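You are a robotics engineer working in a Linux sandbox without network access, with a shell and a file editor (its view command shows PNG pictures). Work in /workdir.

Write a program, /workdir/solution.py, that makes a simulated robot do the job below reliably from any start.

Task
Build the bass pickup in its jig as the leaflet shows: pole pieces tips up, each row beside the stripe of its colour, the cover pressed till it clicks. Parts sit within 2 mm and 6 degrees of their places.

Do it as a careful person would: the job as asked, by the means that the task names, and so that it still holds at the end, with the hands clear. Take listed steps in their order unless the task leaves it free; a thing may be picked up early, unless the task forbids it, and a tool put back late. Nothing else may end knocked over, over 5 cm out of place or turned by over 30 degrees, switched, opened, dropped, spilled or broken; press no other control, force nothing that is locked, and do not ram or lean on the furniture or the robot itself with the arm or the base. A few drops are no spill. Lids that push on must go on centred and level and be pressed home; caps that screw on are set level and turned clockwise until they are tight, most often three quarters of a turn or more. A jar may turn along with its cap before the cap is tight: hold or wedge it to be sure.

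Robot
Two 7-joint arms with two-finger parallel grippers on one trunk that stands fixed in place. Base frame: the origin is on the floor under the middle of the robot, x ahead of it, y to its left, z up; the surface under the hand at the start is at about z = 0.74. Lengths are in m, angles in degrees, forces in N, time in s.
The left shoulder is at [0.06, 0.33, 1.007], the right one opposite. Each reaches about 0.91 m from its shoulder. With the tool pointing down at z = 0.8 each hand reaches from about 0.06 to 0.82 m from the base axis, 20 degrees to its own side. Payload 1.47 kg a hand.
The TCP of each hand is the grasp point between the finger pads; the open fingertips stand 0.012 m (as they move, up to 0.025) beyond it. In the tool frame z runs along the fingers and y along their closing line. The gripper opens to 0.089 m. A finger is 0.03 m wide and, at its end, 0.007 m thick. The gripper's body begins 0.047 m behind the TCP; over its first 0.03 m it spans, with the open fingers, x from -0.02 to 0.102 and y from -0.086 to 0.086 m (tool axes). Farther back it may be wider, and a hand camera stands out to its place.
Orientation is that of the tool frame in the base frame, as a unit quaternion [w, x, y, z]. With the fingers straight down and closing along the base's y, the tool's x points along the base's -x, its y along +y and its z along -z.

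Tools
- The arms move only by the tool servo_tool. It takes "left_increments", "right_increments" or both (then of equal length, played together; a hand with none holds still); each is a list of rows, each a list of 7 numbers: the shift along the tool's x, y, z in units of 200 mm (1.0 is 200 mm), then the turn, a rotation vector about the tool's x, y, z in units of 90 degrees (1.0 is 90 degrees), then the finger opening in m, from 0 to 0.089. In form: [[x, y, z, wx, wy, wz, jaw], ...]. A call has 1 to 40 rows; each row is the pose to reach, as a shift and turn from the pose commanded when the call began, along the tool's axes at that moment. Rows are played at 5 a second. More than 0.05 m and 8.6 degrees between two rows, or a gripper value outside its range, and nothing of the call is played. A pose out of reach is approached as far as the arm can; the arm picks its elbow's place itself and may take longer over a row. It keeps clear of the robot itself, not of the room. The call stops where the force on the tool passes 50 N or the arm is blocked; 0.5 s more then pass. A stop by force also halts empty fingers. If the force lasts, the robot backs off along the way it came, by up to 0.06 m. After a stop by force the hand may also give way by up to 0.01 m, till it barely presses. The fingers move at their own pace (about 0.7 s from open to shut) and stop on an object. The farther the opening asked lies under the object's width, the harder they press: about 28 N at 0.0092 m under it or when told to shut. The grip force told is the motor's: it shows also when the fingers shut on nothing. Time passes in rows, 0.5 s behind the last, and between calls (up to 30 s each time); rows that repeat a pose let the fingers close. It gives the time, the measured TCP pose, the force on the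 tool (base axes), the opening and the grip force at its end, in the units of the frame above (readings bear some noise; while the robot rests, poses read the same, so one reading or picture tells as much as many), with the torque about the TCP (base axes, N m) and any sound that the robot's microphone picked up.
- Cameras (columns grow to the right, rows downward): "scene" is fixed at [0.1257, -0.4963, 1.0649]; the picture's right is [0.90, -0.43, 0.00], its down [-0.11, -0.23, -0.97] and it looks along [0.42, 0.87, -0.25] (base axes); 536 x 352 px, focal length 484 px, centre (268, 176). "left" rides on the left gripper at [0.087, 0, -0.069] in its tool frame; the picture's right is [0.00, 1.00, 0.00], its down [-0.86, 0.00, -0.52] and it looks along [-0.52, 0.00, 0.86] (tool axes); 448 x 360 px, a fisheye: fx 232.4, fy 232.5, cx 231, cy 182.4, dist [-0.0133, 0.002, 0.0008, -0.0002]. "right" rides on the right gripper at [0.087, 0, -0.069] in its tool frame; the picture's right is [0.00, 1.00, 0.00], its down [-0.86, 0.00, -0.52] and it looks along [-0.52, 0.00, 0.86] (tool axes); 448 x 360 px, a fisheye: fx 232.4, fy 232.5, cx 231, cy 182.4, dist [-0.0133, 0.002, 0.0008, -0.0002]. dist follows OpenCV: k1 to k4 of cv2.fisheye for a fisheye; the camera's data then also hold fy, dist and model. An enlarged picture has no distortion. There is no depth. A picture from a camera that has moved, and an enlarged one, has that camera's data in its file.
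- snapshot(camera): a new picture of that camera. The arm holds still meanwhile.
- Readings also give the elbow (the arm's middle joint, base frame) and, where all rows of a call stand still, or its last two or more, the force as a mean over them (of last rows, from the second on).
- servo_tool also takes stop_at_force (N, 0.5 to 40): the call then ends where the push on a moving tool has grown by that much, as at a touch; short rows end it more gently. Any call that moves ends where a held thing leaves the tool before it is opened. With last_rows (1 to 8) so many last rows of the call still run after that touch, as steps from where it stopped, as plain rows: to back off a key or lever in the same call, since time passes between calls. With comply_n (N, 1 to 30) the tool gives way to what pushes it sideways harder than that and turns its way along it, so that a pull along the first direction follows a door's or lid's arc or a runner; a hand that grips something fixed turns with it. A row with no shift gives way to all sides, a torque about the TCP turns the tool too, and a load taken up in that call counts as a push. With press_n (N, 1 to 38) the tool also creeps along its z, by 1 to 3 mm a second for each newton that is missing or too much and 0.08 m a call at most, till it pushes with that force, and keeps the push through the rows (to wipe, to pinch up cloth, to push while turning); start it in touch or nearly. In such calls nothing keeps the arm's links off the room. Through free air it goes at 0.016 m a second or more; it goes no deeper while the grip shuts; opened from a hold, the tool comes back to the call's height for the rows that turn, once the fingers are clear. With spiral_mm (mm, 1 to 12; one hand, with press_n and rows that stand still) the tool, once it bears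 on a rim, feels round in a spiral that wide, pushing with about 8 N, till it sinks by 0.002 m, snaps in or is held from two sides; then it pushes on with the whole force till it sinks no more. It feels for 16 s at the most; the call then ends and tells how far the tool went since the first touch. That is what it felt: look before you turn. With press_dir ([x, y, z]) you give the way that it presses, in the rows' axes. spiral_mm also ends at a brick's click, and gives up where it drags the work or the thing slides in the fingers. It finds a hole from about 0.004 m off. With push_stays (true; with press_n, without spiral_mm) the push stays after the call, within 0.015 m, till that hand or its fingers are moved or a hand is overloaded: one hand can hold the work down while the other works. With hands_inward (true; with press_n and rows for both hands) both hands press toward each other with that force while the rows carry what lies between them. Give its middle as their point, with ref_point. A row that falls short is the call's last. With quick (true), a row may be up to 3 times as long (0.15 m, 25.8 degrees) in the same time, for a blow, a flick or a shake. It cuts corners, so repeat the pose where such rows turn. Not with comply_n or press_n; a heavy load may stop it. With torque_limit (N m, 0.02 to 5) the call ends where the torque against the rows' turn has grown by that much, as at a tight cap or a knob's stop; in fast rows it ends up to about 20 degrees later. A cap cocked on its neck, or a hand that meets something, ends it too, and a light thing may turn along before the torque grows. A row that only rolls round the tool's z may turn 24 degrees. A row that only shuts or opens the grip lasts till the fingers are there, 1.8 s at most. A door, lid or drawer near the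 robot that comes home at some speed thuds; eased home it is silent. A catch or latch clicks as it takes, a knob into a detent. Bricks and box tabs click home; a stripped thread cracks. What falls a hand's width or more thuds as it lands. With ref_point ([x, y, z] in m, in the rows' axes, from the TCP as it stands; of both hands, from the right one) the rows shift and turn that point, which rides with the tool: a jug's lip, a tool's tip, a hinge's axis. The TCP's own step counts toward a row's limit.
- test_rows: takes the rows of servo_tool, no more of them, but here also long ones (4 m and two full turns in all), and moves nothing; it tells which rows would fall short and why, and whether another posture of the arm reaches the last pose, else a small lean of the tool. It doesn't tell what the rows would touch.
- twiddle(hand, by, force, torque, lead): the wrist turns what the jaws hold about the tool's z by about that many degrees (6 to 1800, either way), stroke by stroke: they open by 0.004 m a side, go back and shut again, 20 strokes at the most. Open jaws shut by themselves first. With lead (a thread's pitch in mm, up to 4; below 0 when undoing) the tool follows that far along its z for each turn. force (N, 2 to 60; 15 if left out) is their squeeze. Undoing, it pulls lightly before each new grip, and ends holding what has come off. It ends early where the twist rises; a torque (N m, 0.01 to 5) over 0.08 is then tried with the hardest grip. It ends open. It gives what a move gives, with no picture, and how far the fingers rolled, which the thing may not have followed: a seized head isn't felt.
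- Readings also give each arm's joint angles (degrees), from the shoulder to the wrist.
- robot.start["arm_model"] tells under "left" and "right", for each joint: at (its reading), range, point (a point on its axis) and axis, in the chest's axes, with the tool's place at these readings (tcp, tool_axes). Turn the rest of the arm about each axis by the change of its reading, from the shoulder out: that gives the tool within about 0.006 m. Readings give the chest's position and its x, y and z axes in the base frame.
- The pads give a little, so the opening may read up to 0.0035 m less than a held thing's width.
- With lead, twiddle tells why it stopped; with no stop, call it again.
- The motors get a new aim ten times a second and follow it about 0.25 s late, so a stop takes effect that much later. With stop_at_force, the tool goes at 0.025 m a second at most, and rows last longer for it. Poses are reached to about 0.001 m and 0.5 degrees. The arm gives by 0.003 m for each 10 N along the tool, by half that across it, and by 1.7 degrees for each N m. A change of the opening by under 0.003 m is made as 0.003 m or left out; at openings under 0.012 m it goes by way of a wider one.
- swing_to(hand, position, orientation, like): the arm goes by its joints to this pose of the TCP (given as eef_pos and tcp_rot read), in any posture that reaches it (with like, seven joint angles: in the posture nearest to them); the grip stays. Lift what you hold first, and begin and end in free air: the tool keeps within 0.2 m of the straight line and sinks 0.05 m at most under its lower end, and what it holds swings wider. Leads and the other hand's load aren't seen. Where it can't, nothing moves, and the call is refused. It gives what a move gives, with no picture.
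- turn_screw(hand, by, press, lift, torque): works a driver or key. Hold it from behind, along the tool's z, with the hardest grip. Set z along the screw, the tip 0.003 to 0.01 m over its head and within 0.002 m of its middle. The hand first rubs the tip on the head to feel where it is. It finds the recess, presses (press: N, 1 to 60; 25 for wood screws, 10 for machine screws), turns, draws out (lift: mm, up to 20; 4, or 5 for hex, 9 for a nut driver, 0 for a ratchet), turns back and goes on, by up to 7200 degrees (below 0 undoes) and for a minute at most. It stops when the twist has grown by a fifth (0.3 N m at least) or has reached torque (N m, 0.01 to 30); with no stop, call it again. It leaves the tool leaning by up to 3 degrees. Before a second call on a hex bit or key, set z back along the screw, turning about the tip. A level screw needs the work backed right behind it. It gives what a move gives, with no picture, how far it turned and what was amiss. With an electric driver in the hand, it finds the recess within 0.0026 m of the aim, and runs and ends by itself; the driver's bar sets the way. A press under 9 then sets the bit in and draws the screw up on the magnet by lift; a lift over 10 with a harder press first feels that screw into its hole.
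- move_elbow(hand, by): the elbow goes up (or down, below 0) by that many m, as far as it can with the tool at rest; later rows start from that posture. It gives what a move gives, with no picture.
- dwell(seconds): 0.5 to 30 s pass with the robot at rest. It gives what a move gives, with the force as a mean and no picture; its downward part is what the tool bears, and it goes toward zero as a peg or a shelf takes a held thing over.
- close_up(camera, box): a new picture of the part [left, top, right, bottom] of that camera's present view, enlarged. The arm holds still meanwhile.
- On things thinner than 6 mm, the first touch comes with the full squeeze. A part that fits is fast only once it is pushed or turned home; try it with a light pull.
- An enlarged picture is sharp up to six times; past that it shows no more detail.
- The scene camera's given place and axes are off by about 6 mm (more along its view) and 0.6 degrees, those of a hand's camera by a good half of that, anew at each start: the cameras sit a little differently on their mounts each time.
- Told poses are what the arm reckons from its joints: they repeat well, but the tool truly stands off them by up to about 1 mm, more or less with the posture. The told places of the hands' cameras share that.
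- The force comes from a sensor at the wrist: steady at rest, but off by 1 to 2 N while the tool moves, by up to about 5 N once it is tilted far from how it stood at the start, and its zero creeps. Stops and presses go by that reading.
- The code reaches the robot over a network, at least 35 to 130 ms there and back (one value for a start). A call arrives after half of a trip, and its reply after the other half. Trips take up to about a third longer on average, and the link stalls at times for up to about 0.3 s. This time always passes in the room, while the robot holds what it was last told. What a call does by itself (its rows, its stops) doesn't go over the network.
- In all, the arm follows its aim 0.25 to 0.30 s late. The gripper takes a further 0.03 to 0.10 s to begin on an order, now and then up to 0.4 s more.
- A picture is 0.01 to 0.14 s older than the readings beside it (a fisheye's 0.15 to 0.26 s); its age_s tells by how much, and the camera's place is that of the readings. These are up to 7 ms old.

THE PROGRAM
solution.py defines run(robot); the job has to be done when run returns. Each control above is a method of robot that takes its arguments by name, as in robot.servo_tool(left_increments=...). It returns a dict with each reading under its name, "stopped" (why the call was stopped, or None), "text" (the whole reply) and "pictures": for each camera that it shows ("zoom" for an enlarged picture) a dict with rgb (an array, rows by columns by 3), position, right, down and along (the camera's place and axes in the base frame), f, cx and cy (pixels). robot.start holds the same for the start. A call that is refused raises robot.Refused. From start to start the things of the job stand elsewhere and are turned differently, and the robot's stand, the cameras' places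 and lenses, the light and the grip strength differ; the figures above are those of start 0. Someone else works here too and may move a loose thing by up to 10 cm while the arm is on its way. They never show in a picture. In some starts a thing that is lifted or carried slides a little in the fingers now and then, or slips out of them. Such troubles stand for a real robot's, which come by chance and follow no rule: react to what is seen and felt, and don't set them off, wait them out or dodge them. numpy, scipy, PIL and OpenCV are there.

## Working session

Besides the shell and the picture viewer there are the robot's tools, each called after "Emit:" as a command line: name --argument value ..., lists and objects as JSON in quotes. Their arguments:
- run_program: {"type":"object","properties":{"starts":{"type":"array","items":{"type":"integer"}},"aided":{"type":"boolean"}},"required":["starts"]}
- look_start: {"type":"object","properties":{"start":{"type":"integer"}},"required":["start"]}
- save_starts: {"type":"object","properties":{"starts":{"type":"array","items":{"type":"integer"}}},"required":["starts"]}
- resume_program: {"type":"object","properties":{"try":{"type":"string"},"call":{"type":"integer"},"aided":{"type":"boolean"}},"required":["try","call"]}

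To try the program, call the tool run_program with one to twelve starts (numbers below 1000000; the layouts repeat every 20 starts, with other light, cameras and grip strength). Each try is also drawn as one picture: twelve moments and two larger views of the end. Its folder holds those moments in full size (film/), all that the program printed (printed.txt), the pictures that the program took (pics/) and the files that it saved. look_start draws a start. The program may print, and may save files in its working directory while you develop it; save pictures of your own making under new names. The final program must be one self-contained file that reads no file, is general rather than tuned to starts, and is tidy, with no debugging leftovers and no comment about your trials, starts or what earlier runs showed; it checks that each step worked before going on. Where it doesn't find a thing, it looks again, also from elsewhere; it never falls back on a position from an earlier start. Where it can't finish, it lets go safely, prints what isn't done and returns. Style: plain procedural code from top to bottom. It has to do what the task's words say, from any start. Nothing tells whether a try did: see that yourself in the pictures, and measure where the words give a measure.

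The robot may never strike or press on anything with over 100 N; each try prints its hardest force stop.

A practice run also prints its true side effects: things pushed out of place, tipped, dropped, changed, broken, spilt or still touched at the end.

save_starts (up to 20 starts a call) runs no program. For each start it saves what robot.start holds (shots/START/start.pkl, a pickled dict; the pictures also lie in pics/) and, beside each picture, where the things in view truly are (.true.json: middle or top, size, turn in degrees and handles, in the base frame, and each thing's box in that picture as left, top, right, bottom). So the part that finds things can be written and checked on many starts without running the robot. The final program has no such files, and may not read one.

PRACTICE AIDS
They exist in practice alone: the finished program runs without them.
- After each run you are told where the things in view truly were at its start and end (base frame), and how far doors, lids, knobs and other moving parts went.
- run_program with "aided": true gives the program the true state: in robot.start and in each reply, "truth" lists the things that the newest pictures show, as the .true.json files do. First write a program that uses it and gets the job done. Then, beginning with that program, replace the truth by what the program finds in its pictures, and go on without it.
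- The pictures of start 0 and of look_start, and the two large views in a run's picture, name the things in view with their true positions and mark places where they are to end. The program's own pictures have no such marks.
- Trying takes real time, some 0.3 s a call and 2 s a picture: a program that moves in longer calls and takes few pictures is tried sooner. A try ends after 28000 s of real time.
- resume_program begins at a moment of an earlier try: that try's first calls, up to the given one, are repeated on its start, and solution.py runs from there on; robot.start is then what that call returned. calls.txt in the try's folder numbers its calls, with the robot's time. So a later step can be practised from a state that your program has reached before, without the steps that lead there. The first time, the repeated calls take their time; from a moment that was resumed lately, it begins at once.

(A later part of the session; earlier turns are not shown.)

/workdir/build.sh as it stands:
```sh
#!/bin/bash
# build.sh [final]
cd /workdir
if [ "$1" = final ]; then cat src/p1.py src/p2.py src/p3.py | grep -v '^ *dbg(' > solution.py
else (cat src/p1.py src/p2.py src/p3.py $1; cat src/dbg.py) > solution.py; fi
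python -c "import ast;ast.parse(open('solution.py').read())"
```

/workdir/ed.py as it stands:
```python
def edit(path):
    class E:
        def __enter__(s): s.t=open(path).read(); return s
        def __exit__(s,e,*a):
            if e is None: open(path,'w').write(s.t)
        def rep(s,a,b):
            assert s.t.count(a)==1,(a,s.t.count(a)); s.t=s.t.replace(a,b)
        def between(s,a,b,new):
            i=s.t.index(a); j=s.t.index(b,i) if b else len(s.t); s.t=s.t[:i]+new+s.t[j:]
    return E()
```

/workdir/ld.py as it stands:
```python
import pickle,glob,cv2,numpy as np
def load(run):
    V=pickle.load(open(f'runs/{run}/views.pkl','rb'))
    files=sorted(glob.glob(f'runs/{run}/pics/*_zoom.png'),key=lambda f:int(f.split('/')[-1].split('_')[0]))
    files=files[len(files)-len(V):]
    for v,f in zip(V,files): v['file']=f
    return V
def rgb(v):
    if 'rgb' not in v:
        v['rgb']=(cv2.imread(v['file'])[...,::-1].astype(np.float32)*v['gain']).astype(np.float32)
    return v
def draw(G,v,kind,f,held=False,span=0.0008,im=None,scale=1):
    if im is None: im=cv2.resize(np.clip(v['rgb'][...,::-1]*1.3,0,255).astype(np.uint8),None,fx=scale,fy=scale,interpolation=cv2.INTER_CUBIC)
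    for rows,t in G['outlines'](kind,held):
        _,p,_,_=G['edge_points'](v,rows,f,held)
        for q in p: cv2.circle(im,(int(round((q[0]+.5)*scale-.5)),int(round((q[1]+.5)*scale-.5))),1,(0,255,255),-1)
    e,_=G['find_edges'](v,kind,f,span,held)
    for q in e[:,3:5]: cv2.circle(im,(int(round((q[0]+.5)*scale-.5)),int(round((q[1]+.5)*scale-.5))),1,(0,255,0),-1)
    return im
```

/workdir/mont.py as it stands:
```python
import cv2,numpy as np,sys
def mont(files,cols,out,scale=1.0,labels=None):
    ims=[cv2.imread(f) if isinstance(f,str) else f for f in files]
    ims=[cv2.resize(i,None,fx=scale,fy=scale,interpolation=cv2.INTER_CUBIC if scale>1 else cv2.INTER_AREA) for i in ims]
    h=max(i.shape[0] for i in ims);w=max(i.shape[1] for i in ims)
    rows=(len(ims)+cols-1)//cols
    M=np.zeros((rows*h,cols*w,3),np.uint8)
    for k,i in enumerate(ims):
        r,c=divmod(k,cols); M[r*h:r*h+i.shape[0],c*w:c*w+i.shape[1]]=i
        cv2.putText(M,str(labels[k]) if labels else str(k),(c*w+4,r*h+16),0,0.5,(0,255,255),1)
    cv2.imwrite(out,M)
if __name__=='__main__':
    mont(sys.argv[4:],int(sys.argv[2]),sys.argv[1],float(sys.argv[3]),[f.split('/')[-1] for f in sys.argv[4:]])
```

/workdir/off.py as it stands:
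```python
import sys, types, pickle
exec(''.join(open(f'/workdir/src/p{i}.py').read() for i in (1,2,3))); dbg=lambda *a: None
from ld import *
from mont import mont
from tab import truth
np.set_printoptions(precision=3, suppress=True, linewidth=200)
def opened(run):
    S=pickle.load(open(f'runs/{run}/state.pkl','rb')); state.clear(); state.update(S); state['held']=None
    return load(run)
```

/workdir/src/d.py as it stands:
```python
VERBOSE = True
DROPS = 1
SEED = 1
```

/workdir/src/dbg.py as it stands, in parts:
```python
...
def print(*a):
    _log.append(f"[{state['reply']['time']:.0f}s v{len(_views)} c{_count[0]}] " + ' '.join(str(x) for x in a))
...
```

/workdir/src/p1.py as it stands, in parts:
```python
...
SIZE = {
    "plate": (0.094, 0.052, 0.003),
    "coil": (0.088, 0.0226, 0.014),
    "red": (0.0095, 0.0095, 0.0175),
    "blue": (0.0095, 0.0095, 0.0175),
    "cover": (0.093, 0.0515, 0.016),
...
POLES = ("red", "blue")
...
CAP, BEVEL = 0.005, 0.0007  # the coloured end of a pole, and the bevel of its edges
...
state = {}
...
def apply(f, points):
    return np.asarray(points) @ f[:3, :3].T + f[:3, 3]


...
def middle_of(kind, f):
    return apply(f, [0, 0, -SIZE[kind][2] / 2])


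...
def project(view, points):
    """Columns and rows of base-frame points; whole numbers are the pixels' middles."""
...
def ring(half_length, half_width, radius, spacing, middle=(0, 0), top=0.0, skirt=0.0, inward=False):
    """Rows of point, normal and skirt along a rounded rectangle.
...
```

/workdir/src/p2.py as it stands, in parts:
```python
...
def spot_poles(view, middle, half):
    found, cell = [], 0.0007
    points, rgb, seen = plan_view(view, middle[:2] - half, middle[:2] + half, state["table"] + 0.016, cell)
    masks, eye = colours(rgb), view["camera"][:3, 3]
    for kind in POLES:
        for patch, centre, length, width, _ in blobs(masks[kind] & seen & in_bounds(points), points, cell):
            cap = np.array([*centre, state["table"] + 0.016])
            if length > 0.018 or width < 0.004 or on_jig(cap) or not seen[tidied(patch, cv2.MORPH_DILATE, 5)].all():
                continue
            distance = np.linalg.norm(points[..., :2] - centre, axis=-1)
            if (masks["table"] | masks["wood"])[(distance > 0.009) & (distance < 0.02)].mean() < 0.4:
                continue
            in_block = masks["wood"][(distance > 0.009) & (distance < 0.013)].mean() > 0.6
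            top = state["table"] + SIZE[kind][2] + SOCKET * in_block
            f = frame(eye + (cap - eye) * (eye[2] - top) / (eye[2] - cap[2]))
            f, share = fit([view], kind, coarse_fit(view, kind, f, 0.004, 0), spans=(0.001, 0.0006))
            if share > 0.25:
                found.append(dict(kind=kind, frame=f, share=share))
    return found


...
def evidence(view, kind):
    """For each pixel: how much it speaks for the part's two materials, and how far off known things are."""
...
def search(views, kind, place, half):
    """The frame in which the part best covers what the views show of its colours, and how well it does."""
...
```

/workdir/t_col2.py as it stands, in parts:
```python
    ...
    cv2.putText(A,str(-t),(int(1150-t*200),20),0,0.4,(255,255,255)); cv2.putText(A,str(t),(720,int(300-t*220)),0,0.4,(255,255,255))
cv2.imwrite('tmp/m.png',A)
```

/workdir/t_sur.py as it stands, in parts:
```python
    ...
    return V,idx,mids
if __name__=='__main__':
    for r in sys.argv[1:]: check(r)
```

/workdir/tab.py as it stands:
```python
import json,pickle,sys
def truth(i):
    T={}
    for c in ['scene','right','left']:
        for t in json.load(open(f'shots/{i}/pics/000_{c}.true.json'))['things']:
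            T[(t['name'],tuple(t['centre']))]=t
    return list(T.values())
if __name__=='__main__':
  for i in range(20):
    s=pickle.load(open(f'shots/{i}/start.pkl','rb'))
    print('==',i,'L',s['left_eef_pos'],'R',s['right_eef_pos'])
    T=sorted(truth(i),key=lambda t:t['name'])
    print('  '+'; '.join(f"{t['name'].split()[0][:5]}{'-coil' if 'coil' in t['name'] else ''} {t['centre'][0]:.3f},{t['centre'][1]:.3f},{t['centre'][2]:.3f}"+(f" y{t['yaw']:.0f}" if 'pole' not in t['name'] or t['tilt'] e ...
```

Emit:
run_program --starts '[2,3]' --aided true

```text
start 2: the program crashed; ended at 60 s after 47 calls; force stops 0; side effects: none; picture: runs/026_start2/film.png
truly, at the start (base frame, m): brass base plate middle [0.582, 0.337, 0.757], turned -69.0 degrees; pickup coil middle [0.443, 0.299, 0.747], turned -20.0 degrees; pickup coil middle [0.345, 0.311, 0.747], turned -108.0 degrees; red-tipped pole piece middle [0.398, 0.136, 0.749], turned 124.0 degrees; blue-tipped pole piece middle [0.358, 0.182, 0.749], turned 115.0 degrees; blue-tipped pole piece middle [0.447, 0.106, 0.749], turned 30.0 degrees; red-tipped pole piece middle [0.43, -0.045, 0.754], turned -90.0 degrees; blue-tipped pole piece middle [0.419, 0.18, 0.749], turned -156.0 degrees; red-tipped pole piece middle [0.62, 0.135, 0.749], turned 1.0 degrees; red-tipped pole piece middle [0.555, 0.003, 0.749], turned -121.0 degrees; blue-tipped pole piece middle [0.563, -0.083, 0.749], turned 64.0 degrees; eight-hole pickup cover middle [0.62, 0.019, 0.748], turned -89.0 degrees; magnet block middle [0.448, 0.0, 0.745], turned -90.0 degrees; white power lead middle [0.416, -0.21, 0.742]; white power plug middle [0.527, -0.186, 0.745], turned 90.0 degrees; white power plug middle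 [0.527, -0.234, 0.745], turned 90.0 degrees
truly, at the end (base frame, m): brass base plate middle [0.582, 0.337, 0.757], turned -69.0 degrees; pickup coil middle [0.443, 0.299, 0.747], turned -20.0 degrees; pickup coil middle [0.345, 0.311, 0.747], turned -108.0 degrees; red-tipped pole piece middle [0.398, 0.136, 0.749], turned 124.0 degrees; blue-tipped pole piece middle [0.358, 0.182, 0.749], turned 115.0 degrees; blue-tipped pole piece middle [0.447, 0.106, 0.749], turned 30.0 degrees; red-tipped pole piece middle [0.43, -0.045, 0.754], turned -90.0 degrees; blue-tipped pole piece middle [0.419, 0.18, 0.749], turned -156.0 degrees; red-tipped pole piece middle [0.62, 0.135, 0.749], turned 1.0 degrees; red-tipped pole piece middle [0.555, 0.003, 0.749], turned -121.0 degrees; blue-tipped pole piece middle [0.563, -0.083, 0.749], turned 64.0 degrees; eight-hole pickup cover middle [0.62, 0.019, 0.748], turned -89.0 degrees; small cork block middle [0.582, 0.337, 0.746], turned -69.0 degrees; pickup leaflet middle [0.792, 0.139, 0.873], turned -91.0 degrees; yellow patch lead middle [0.406, -0.32, 0.743]; yellow patch plug middle [0.517, -0.344, 0.747], turned 90.0 degrees
Traceback (most recent call last):
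  File "solution.py", line 1539, in run
    _run(_Robot(robot))
    ~~~~^^^^^^^^^^^^^^^
  File "solution.py", line 1444, in run
    build()
    ~~~~~^^
  File "solution.py", line 1425, in build
    plate = install("plate", state["jig"] @ frame([0, 0, BED + SIZE["plate"][2]]), 0.002, 0.0015)
  File "solution.py", line 1408, in install
    fetch(kind)
    ~~~~~^^^^^^
  File "solution.py", line 1299, in fetch
    elif not take(thing, way, view):
             ~~~~^^^^^^^^^^^^^^^^^^
  File "solution.py", line 1183, in take
    dbg('way', {k: np.round(v, 4) for k, v in way.items()})
                   ~~~~~~~~^^^^^^
numpy._core._exceptions._UFuncOutputCastingError: Cannot cast ufunc 'multiply' output from dtype('float64') to dtype('bool') with casting rule 'same_kind'

start 3: the program crashed; ended at 57 s after 47 calls; force stops 0; side effects: none; picture: runs/026_start3/film.png
truly, at the start (base frame, m): brass base plate middle [0.619, 0.348, 0.757], turned -119.0 degrees; pickup coil middle [0.415, 0.409, 0.747], turned -119.0 degrees; pickup coil middle [0.452, 0.158, 0.747], turned 20.0 degrees; red-tipped pole piece middle [0.446, 0.104, 0.749], turned -7.0 degrees; blue-tipped pole piece middle [0.48, 0.015, 0.754], turned -90.0 degrees; blue-tipped pole piece middle [0.579, -0.097, 0.749], turned 152.0 degrees; red-tipped pole piece middle [0.417, 0.021, 0.749], turned 1.0 degrees; blue-tipped pole piece middle [0.516, 0.045, 0.754], turned -90.0 degrees; red-tipped pole piece middle [0.406, 0.057, 0.749], turned -48.0 degrees; red-tipped pole piece middle [0.567, -0.045, 0.749], turned -27.0 degrees; blue-tipped pole piece middle [0.43, -0.131, 0.749], turned -167.0 degrees; eight-hole pickup cover middle [0.648, -0.007, 0.748], turned -60.0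 degrees; magnet block middle [0.498, 0.0, 0.745], turned -90.0 degrees; white power lead middle [0.466, -0.21, 0.742]; white power plug middle [0.577, -0.186, 0.745], turned 90.0 degrees; white power plug middle [0.577, -0.234, 0.745], turned 90.0 degrees
truly, at the end (base frame, m): brass base plate middle [0.619, 0.348, 0.757], turned -119.0 degrees; pickup coil middle [0.415, 0.409, 0.747], turned -119.0 degrees; pickup coil middle [0.452, 0.158, 0.747], turned 20.0 degrees; red-tipped pole piece middle [0.446, 0.104, 0.749], turned -7.0 degrees; blue-tipped pole piece middle [0.48, 0.015, 0.754], turned -90.0 degrees; blue-tipped pole piece middle [0.579, -0.097, 0.749], turned 152.0 degrees; red-tipped pole piece middle [0.417, 0.021, 0.749], turned 1.0 degrees; blue-tipped pole piece middle [0.516, 0.045, 0.754], turned -90.0 degrees; red-tipped pole piece middle [0.406, 0.057, 0.749], turned -48.0 degrees; red-tipped pole piece middle [0.567, -0.045, 0.749], turned -27.0 degrees; blue-tipped pole piece middle [0.43, -0.131, 0.749], turned -167.0 degrees; eight-hole pickup cover middle [0.648, -0.007, 0.748], turned -60.0 degrees; small cork block middle [0.619, 0.348, 0.746], turned -119.0 degrees; yellow patch lead middle [0.456, -0.32, 0.743]; pickup leaflet middle [0.862, 0.104, 0.873], turned -82.0 degrees; white power lead middle [0.466, -0.21, 0.742]
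Traceback (most recent call last):
  File "solution.py", line 1539, in run
    _run(_Robot(robot))
    ~~~~^^^^^^^^^^^^^^^
  File "solution.py", line 1444, in run
    build()
    ~~~~~^^
  File "solution.py", line 1425, in build
    plate = install("plate", state["jig"] @ frame([0, 0, BED + SIZE["plate"][2]]), 0.002, 0.0015)
  File "solution.py", line 1408, in install
    fetch(kind)
    ~~~~~^^^^^^
  File "solution.py", line 1299, in fetch
    elif not take(thing, way, view):
             ~~~~^^^^^^^^^^^^^^^^^^
  File "solution.py", line 1183, in take
    dbg('way', {k: np.round(v, 4) for k, v in way.items()})
                   ~~~~~~~~^^^^^^
numpy._core._exceptions._UFuncOutputCastingError: Cannot cast ufunc 'multiply' output from dtype('float64') to dtype('bool') with casting rule 'same_kind'
```

```bash
cd /workdir && python - <<'E'
from ed import edit
with edit('src/p3.py') as e:
    e.rep("{k: np.round(v, 4) for k, v in way.items()}","' '.join(f'{k} {np.round(v * 1.0, 4)}' for k, v in way.items())")
with edit('src/p2.py') as e:
    e.rep('''            if share > 0.25:
                found.append(dict(kind=kind, frame=f, share=share))''','''            found.append(dict(kind=kind, frame=f, share=share))''')
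E
python t_sur.py 025_start1 025_start16 025_start19 023_start2 023_start4 020_start0 026_start2 026_start3 | cut -c1-330; ./build.sh src/d.py; python -m pyflakes solution.py 2>/dev/null | head
```

```text
025_start1 pl:1/1/1/1 co:1/.9 co:1/.8 re:.7/.7 bl:1/1/.5/.6 bl:.0 re:1/1/.6/.7 bl:.6/.7/1/.8 re:1/.6 re:1/.8/.6 bl:.9/1/.6/.7 co:.9/.9 FALSE []
025_start16 pl:1/1/1/1 co:.9/.9 co:.8/1 re:1/.7/.7 bl:.7/.6 bl:.7/.6 re:1/1/1/1 bl:.7/.5 re:1/.7 re:.7/.7 bl:.6/.9/1/.7 co:1/.8 FALSE []
025_start19 pl:1/1 co:.9/.8 co:1/1 re:1 bl:1/1/.5/.7 bl:.7/.6 re:.8/.8/.7 bl:1/.6 re:.8/.6 re:.8/.7 bl:.7/.6 co:.9/.9 FALSE []
023_start2 pl:1/1 co:.8/.8 co:.9/.8 re:1/.8 bl:.6/.6 bl:.8/.6/.7 re:1/.5 bl:1/.6 re:.8/.7 re:1/1/.6/1 bl:1/.6/.8 co:.9 FALSE []
023_start4 pl:1/1 co:1/.8 co:.9 re:.7/.8/1 bl:1/.6/1 bl:1/.6/.7 re:1/1/.8/1 bl:1 re:1/1 re:.7/.6 bl:1/1/.6/.8 co:.9 FALSE []
020_start0 pl:1/1 co:.7/.7 co:.8/.9 re:1/.7 bl:.6/.6 bl:1/1/.5/.6 re:1/1 bl:1/.6 re:.7/.8 re:.9/.6 bl:.9/.6 co:.9/.9 FALSE []
026_start2 pl:1/1 co:.8/.8 co:.9/.9 re:1/.7 bl:.8/.6 bl:1/.6/.7 re:1/.5 bl:1/.5 re:.7/.7 re:1/1/.6/1 bl:1/.7/.9 co:.9 FALSE []
026_start3 pl:1/1/1/1 co:.9/.9 co:.8/.9 re:.8/.7 bl:1/.6 bl:1/.8/1/.8 re:.7/.6 bl:1/1 re:.6/.6 re:1/1/.8/.7 bl:.7/.6 co:.9/.9 FALSE []
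```

Emit:
run_program --starts '[2]' --aided true

```text
start 2: the program ran to its end; ended at 1998 s after 1332 calls; force stops 0; side effects: none; picture: runs/027_start2/film.png
truly, at the start (base frame, m): brass base plate middle [0.582, 0.337, 0.757], turned -69.0 degrees; pickup coil middle [0.443, 0.299, 0.747], turned -20.0 degrees; pickup coil middle [0.345, 0.311, 0.747], turned -108.0 degrees; red-tipped pole piece middle [0.398, 0.136, 0.749], turned 124.0 degrees; blue-tipped pole piece middle [0.358, 0.182, 0.749], turned 115.0 degrees; blue-tipped pole piece middle [0.447, 0.106, 0.749], turned 30.0 degrees; red-tipped pole piece middle [0.43, -0.045, 0.754], turned -90.0 degrees; blue-tipped pole piece middle [0.419, 0.18, 0.749], turned -156.0 degrees; red-tipped pole piece middle [0.62, 0.135, 0.749], turned 1.0 degrees; red-tipped pole piece middle [0.555, 0.003, 0.749], turned -121.0 degrees; blue-tipped pole piece middle [0.563, -0.083, 0.749], turned 64.0 degrees; eight-hole pickup cover middle [0.62, 0.019, 0.748], turned -89.0 degrees; magnet block middle [0.448, 0.0, 0.745], turned -90.0 degrees; white power lead middle [0.416, -0.21, 0.742]; white power plug middle [0.527, -0.186, 0.745], turned 90.0 degrees; white power plug middle [0.527, -0.234, 0.745], turned 90.0 degrees
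truly, at the end (base frame, m): brass base plate middle [0.529, 0.169, 0.765], turned -90.0 degrees; pickup coil middle [0.541, 0.169, 0.77], turned -90.0 degrees; pickup coil middle [0.517, 0.169, 0.77], turned -89.0 degrees; red-tipped pole piece middle [0.472, 0.21, 0.745], turned -170.0 degrees; blue-tipped pole piece middle [0.358, 0.182, 0.749], turned 115.0 degrees; blue-tipped pole piece middle [0.447, 0.106, 0.749], turned 30.0 degrees; red-tipped pole piece middle [0.436, 0.209, 0.745], turned -178.0 degrees; blue-tipped pole piece middle [0.407, 0.188, 0.745], turned -128.0 degrees; red-tipped pole piece middle [0.633, 0.135, 0.745], turned -87.0 degrees; red-tipped pole piece middle [0.517, 0.141, 0.772], turned -93.0 degrees; blue-tipped pole piece middle [0.563, -0.083, 0.749], turned 64.0 degrees; eight-hole pickup cover middle [0.62, 0.019, 0.748], turned -89.0 degrees; yellow patch lead middle [0.406, -0.32, 0.743]; yellow patch plug middle [0.517, -0.344, 0.747], turned 90.0 degrees; yellow patch plug middle [0.517, -0.296, 0.747], turned 90.0 degrees; white power lead middle [0.416, -0.21, 0.742]
```

```bash
cd /workdir; python dg.py 027 170 | head -90; python dg.py 027 | wc -l
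```

```text
== 027_start2
  [63s v17 c54] DROP plate ['play', 'move', 'take'] 0.75 [-166.8629 54.7915 36.9134]
  [67s v17 c55] LOST plate 0.042 [0.5818 0.3372 0.8071]
  [87s v21 c71] hunt plate 4 [580.6 337.4 749.9] tilt 2 yaw 113 TRUE err [-0.4 0.4 -7.1] tilt 0 yaw -68.0 merit 0.85
  [103s v25 c83] hunt plate 4 [580.8 337.2 749.6] tilt 2 yaw -67 TRUE err [-0.2 0.2 -7.4] tilt 0 yaw -68.0 merit 0.86
  [103s v25 c83] hunt fit [580.6 337.3 754.2] tilt 0 yaw -67 TRUE err [-0.4 0.3 -2.8] tilt 0 yaw -68.0 0.92
  [146s v29 c120] DROP coil ['swing', 'shift', 'put_in'] 0.28 [ 0.7574 -12.1669 84.7647]
  [150s v29 c121] LOST coil 0.0124 [0.5158 0.1695 0.8379]
  [180s v33 c147] DROP coil ['swing', 'shift', 'put_in'] 0.31 [ 1.0644 11.9187 83.9011]
  [183s v33 c148] LOST coil 0.0124 [0.5385 0.1698 0.8369]
  [188s v34 c153] inspect coil [-0.1164 0.5466 0.0001] -0.08 share 0.38
  [205s v38 c166] hunt coil 4 [610.8 171.8 749.2] tilt 3 yaw -107 TRUE err [-0.2 1.8 2.2] tilt 0 yaw -106.0 merit 0.73
  [223s v42 c179] hunt coil 4 [610.3 170.7 748.9] tilt 2 yaw -105 TRUE err [-0.7 0.7 1.9] tilt 0 yaw -106.0 merit 0.69
  [223s v42 c179] hunt fit [610.7 170.2 748. ] tilt 0 yaw -106 TRUE err [-0.3 0.2 1. ] tilt 0 yaw -106.0 0.76
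  [239s v43 c191] held coil 0.003 change [ 1.4452 0.2484 -2.2735] [-0.9653 -0.4664 0.5326] share 0.97
  [260s v46 c209] second look [-0.165 -0.6865 -0.9074] height -3.0 share 0.0
  [279s v50 c223] hunt red 4 [342.3 65. 750.1] tilt 30 yaw -124 TRUE err [1.3 2. 1.1] tilt 0 yaw 124.0 merit 0.77
  [296s v54 c235] hunt red 4 [340.3 66.5 751.1] tilt 38 yaw -85 TRUE err [-0.7 3.5 2.1] tilt 0 yaw 124.0 merit 0.87
  [319s v54 c246] set aside red [0.44 0.152 0.7403] pitch 0 False dz 0.60514681855528
  [341s v58 c262] hunt red 4 [437.6 157. 751.1] tilt 37 yaw -35 TRUE err [-3.4 2. 2.1] tilt 0 yaw -66.0 merit 0.85
  [358s v62 c274] hunt red 4 [438.2 157.7 750.8] tilt 38 yaw -51 TRUE err [-2.8 2.7 1.8] tilt 0 yaw -66.0 merit 0.88
  [383s v62 c285] set aside red [0.434 0.212 0.7403] pitch 0 False dz 0.8571945832063221
  [404s v66 c301] hunt red 4 [432.3 218.3 750.3] tilt 33 yaw -59 TRUE err [-1.7 3.3 1.3] tilt 0 yaw 78.0 merit 0.87
  [421s v70 c313] hunt red 4 [431.9 212.6 750.2] tilt 31 yaw 48 TRUE err [-2.1 -2.4 1.2] tilt 0 yaw 78.0 merit 0.87
  [438s v70 c324] set aside red [0.436 0.144 0.7403] pitch 0 False dz -0.4549014838448606
  [460s v74 c340] hunt red 4 [439.9 149.1 751.2] tilt 38 yaw -151 TRUE err [2.9 2.1 2.2] tilt 0 yaw 114.0 merit 0.87
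  [477s v78 c352] hunt red 4 [434.2 150.5 750.9] tilt 39 yaw -54 TRUE err [-2.8 3.5 1.9] tilt 0 yaw 114.0 merit 0.89
  [501s v78 c363] set aside red [0.434 0.208 0.7403] pitch 0 False dz 0.5514024155968134
  [522s v82 c379] hunt red 4 [432.2 207.7 750.8] tilt 29 yaw 54 TRUE err [-1.8 -2.3 1.8] tilt 0 yaw -101.0 merit 0.86
  [539s v86 c391] hunt red 4 [431.2 212.7 750.4] tilt 37 yaw -42 TRUE err [-2.8 2.7 1.4] tilt 0 yaw -101.0 merit 0.88
  [564s v86 c402] set aside red [0.434 0.146 0.7403] pitch 0 False dz -0.022748011289097647
  [585s v90 c418] hunt red 4 [438.7 150. 750.9] tilt 39 yaw -163 TRUE err [3.7 1. 1.9] tilt 0 yaw 26.0 merit 0.87
  [602s v94 c430] hunt red 4 [434. 152.1 750.4] tilt 36 yaw -77 TRUE err [-1. 3.1 1.4] tilt 0 yaw 26.0 merit 0.89
  [620s v94 c441] set aside red [0.446 0.226 0.7403] pitch 0 False dz 0.21570351947819422
  [642s v98 c457] hunt red 4 [447.7 226.1 751. ] tilt 40 yaw -112 TRUE err [0.7 4.1 2. ] tilt 0 yaw 17.0 merit 0.86
  [659s v102 c469] hunt red 4 [443.9 225.3 750.9] tilt 38 yaw -50 TRUE err [-3.1 3.3 1.9] tilt 0 yaw 17.0 merit 0.88
  [684s v102 c480] set aside red [0.448 0.198 0.7403] pitch 0 False dz 0.6909184597670981
  [705s v106 c496] hunt red 4 [449.5 203.5 750.9] tilt 38 yaw -80 TRUE err [-1.5 4.5 1.9] tilt 0 yaw 109.0 merit 0.89
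  [722s v110 c508] hunt red 4 [454.5 198.7 750.6] tilt 40 yaw 172 TRUE err [ 3.5 -0.3 1.6] tilt 0 yaw 109.0 merit 0.88
  [742s v110 c519] set aside red [0.434 0.15 0.7403] pitch 0 False dz 0.398129709638928
  [764s v114 c535] hunt red 4 [437.2 154.9 750.6] tilt 34 yaw -148 TRUE err [2.2 1.9 1.6] tilt 0 yaw 21.0 merit 0.85
  [781s v118 c547] hunt red 4 [432.8 156.4 750.7] tilt 37 yaw -67 TRUE err [-2.2 3.4 1.7] tilt 0 yaw 21.0 merit 0.89
  [806s v118 c558] set aside red [0.432 0.208 0.7403] pitch 0 False dz 0.639191100907488
  [827s v122 c574] hunt red 4 [432.2 214.4 750.8] tilt 41 yaw -96 TRUE err [0.2 4.4 1.8] tilt 0 yaw 160.0 merit 0.9
  [844s v126 c586] hunt red 4 [429.9 213.1 750.7] tilt 38 yaw -58 TRUE err [-2.1 3.1 1.7] tilt 0 yaw 160.0 merit 0.88
  [868s v126 c597] set aside red [0.438 0.144 0.7403] pitch 0 False dz 0.10169373300783491
  [890s v130 c613] hunt red 4 [437.7 151. 750.7] tilt 34 yaw -76 TRUE err [-1.3 4. 1.7] tilt 0 yaw -59.0 merit 0.86
  [907s v134 c625] hunt red 4 [437.2 150.6 750.6] tilt 35 yaw -73 TRUE err [-1.8 3.6 1.6] tilt 0 yaw -59.0 merit 0.88
  [925s v134 c636] set aside red [0.434 0.212 0.7403] pitch 0 False dz 0.9563504539191747
  [946s v138 c652] hunt red 4 [433.1 211.6 750.8] tilt 36 yaw -73 TRUE err [-1.9 3.6 1.8] tilt 0 yaw -73.0 merit 0.87
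  [963s v142 c664] hunt red 4 [436.7 211. 750.8] tilt 37 yaw -123 TRUE err [1.7 3. 1.8] tilt 0 yaw -73.0 merit 0.88
  [986s v142 c675] set aside red [0.432 0.148 0.7403] pitch 0 False dz 0.687601204765742
  [1007s v146 c691] hunt red 4 [430.3 153.5 750.4] tilt 40 yaw -57 TRUE err [-2.7 3.5 1.4] tilt 0 yaw 134.0 merit 0.87
  [1024s v150 c703] hunt red 4 [431. 153.5 750.9] tilt 38 yaw -68 TRUE err [-2. 3.5 1.9] tilt 0 yaw 134.0 merit 0.88
  [1049s v150 c714] set aside red [0.434 0.212 0.7403] pitch 0 False dz 0.4699813411926934
  [1070s v154 c730] hunt red 4 [432.3 218.5 750.9] tilt 36 yaw -69 TRUE err [-1.7 3.5 1.9] tilt 0 yaw -65.0 merit 0.89
  [1087s v158 c742] hunt red 4 [431.6 218.1 750.5] tilt 37 yaw -57 TRUE err [-2.4 3.1 1.5] tilt 0 yaw -65.0 merit 0.88
  [1105s v158 c753] set aside red [0.44 0.136 0.7403] pitch 0 False dz 1.6349153056595123
  [1126s v162 c769] hunt red 4 [440.7 134.6 750.1] tilt 31 yaw -113 TRUE err [0.7 2.6 1.1] tilt 0 yaw -107.0 merit 0.87
  [1143s v166 c781] hunt red 4 [444. 131.8 751.1] tilt 42 yaw -174 TRUE err [ 4. -0.2 2.1] tilt 0 yaw -107.0 merit 0.88
  [1165s v166 c792] set aside red [0.436 0.216 0.7403] pitch 0 False dz 0.8912416450884697
  [1186s v170 c808] hunt red 4 [433.7 222.7 750.3] tilt 30 yaw -62 TRUE err [-1.3 2.7 1.3] tilt 0 yaw 138.0 merit 0.9
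  [1203s v174 c820] hunt red 4 [434.3 223.4 750.7] tilt 36 yaw -79 TRUE err [-0.7 3.4 1.7] tilt 0 yaw 138.0 merit 0.88
  [1221s v174 c831] set aside red [0.434 0.144 0.7403] pitch 0 False dz 0.6338532034736444
  [1244s v178 c847] hunt red 4 [436. 138.1 750.6] tilt 36 yaw 128 TRUE err [ 2. -2.9 1.6] tilt 0 yaw 120.0 merit 0.89
  [1262s v182 c859] hunt red 4 [432. 144.5 750.8] tilt 39 yaw -65 TRUE err [-2. 3.5 1.8] tilt 0 yaw 120.0 merit 0.89
  [1280s v182 c868] LOST red 0.0 [0.4462 0.154 0.841 ]
  [1302s v186 c883] hunt red 4 [488.2 208.4 749.5] tilt 49 yaw -122 TRUE err [16.2 1.4 4.5] tilt 90 yaw -168.0 merit 0.19
  [1317s v188 c894] DROP red ['play', 'move', 'take'] 0.33 [215.1769 -98.8758 35.3196]
  [1321s v188 c895] LOST red 0.0 [ 0.4294 -0.0447 0.8091]
  [1340s v192 c910] hunt red 4 [434.6 -45.7 756.5] tilt 42 yaw 174 TRUE err [ 4.6 -0.7 2.5] tilt 0 yaw -90.0 merit 0.58
  [1357s v196 c922] hunt red 4 [432.1 -41.9 756.5] tilt 39 yaw -119 TRUE err [2.1 3.1 2.5] tilt 0 yaw -90.0 merit 0.71
  [1378s v196 c933] set aside red [0.438 0.15 0.7403] pitch 0 False dz 1.4527279645939473
  [1401s v200 c949] hunt red 4 [436.2 154.7 750.4] tilt 31 yaw -68 TRUE err [-1.8 2.7 1.4] tilt 0 yaw 114.0 merit 0.86
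  [1418s v204 c961] hunt red 4 [437.4 155.3 750.4] tilt 37 yaw -86 TRUE err [-0.6 3.3 1.4] tilt 0 yaw 114.0 merit 0.87
  [1436s v204 c972] set aside red [0.45 0.19 0.7403] pitch 0 False dz -0.36353427280866324
  [1458s v208 c988] hunt red 4 [452.7 186. 750.2] tilt 29 yaw 81 TRUE err [-1.3 -3. 1.2] tilt 0 yaw 179.0 merit 0.87
  [1475s v212 c1000] hunt red 4 [457.4 188. 750.9] tilt 41 yaw 170 TRUE err [ 3.4 -1. 1.9] tilt 0 yaw 179.0 merit 0.88
  [1495s v212 c1011] set aside red [0.436 0.212 0.7403] pitch -30 True dz -0.8345155290878647
  [1502s v213 c1018] first look red [0.436 0.212 0.7578] moved 0.0095 [0.4355 0.2025 0.7578] share 0.32
  [1502s v213 c1018] not sighted red [0.436 0.212 0.7578]
  [1520s v217 c1031] hunt red 4 [489.8 199.2 749.6] tilt 44 yaw -169 TRUE err [ 17.8 -10.8 4.6] tilt 90 yaw -170.0 merit 0.18
  [1531s v218 c1035] first look red [0.6202 0.137 0.7578] moved 0.0156 [0.6353 0.1331 0.7578] share 0.4
  [1531s v218 c1035] not sighted red [0.6202 0.137 0.7578]
  [1548s v222 c1049] hunt red 4 [726.2 193.8 754.6] tilt 104 yaw 53 TRUE err [93.2 58.8 9.6] tilt 90 yaw -87.0 merit 0.0
  [1587s v227 c1080] first look red [0.47 0.2038 0.7578] moved 0.0055 [0.4731 0.1993 0.7578] share 0.28
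  [1587s v227 c1080] not sighted red [0.47 0.2038 0.7578]
  [1606s v231 c1093] hunt red 4 [488.1 215.7 749.7] tilt 43 yaw -124 TRUE err [16.1 5.7 4.7] tilt 90 yaw -170.0 merit 0.19
  [1615s v232 c1097] not sighted red [0.4383 0.2014 0.7578]
  [1633s v236 c1110] hunt red 4 [481.5 202.8 750. ] tilt 37 yaw -1 TRUE err [ 9.5 -7.2 5. ] tilt 90 yaw -170.0 merit 0.19
118
```

```bash
cd /workdir && cat > t_hunt.py <<'E'
exec(open('off.py').read())
import time
NAME=dict(plate='brass', coil='pickup coil', red='red-', blue='blue-', cover='eight')
def wire(v,kind,f,col=(0,255,255),im=None):
    if im is None: im=np.clip(v['rgb'][...,::-1]*1.2,0,255).astype(np.uint8).copy()
    a,b,h=SIZE[kind][0]/2,SIZE[kind][1]/2,SIZE[kind][2]
    for z in (0,-h)+((-CAP,) if kind in POLES else ()):
        p=project(v,apply(f,ring(a,b,b if kind=='coil' else 0.00475,0.0006,top=z)[:,:3]))
        for q in p: cv2.circle(im,(int(round(q[0])),int(round(q[1]))),0,col if z>-h else (255,0,255),-1)
    return im
def desc(kind,f,T=None):
    c=middle_of(kind,f); a=f[:3,2] if kind in POLES else f[:3,0]
    s=f"{(c*1000).round(1)} tilt {np.degrees(np.arccos(f[2,2])):.0f} yaw {np.degrees(np.arctan2(a[1],a[0])):.0f}"
    T=[t for t in T or [] if t['name'].startswith(NAME[kind])]
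    if T:
        t=min(T,key=lambda t:np.linalg.norm(np.array(t['centre'])-c)); s+=f" err {((c-t['centre'])*1000).round(1)} true tilt {t['tilt']} yaw {t['yaw']}"
    return s
def hunts(run):
    """(last view number, kind, count) of each hunt phase in the log"""
    import re
    return [(int(m[1]),m[2],int(m[3])) for m in re.finditer(r' v(\d+) c\d+\] hunt (\w+) (\d) ',open(f'runs/{run}/log.txt').read())]
def centre(v):
    e=v['camera'][:3,3]; h,w=v['rgb'].shape[:2]; d=v['camera'][:3,:3]@[(w/2-v['cx'])/v['f'],(h/2-v['cy'])/v['f'],1]
    return e+d*(state['table']+0.01-e[2])/d[2]
def replay(V,n,kind,k=4):
    vs=[rgb(v) for v in V[n-k:n]]; state['things']=vs[-1]['things']; state['built']=vs[-1]['built']
    wide=vs[0]['tool'][2,3]>state['table']+0.13
    place=np.mean([centre(v) for v in vs],axis=0)
    return vs,place,0.12 if wide else SIZE[kind][0]/2+0.02
def show(vs,kind,f):
    ims=[wire(v,kind,f) for v in vs]
    for v in vs:
        L=evidence(v,kind); ims.append(np.clip(np.dstack([L[1]*150+90,L[1]*150+90,L[0]*70+90]),0,255).astype(np.uint8))
    return ims
if __name__=='__main__':
    V=opened(sys.argv[1]); H={n:(k,c) for n,k,c in hunts(sys.argv[1])}; ims=[]
    for n in map(int,sys.argv[2:]):
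        kind,c=H[n]; vs,place,half=replay(V,n,kind,c); f,m=search(vs,kind,place,half); print(n,desc(kind,f,vs[-1]['truth']),round(m,2)); ims+=show(vs,kind,f)
    mont(ims,8 if len(ims)>8 else 4,'tmp/m.png',0.55 if len(ims)>8 else 0.9)
E
python t_hunt.py 027_start2 62 186 222
```

```text
62 [438.5 157.8 750.7] tilt 38 yaw -55 err [-2.5  2.8  1.7] true tilt 0 yaw -66.0 0.88
186 [486.9 211.8 749.4] tilt 49 yaw -105 err [14.9  4.8  4.4] true tilt 90 yaw -168.0 0.19
222 [743.4 207.2 757.1] tilt 70 yaw -12 err [110.4  72.2  12.1] true tilt 90 yaw -87.0 0.0
```

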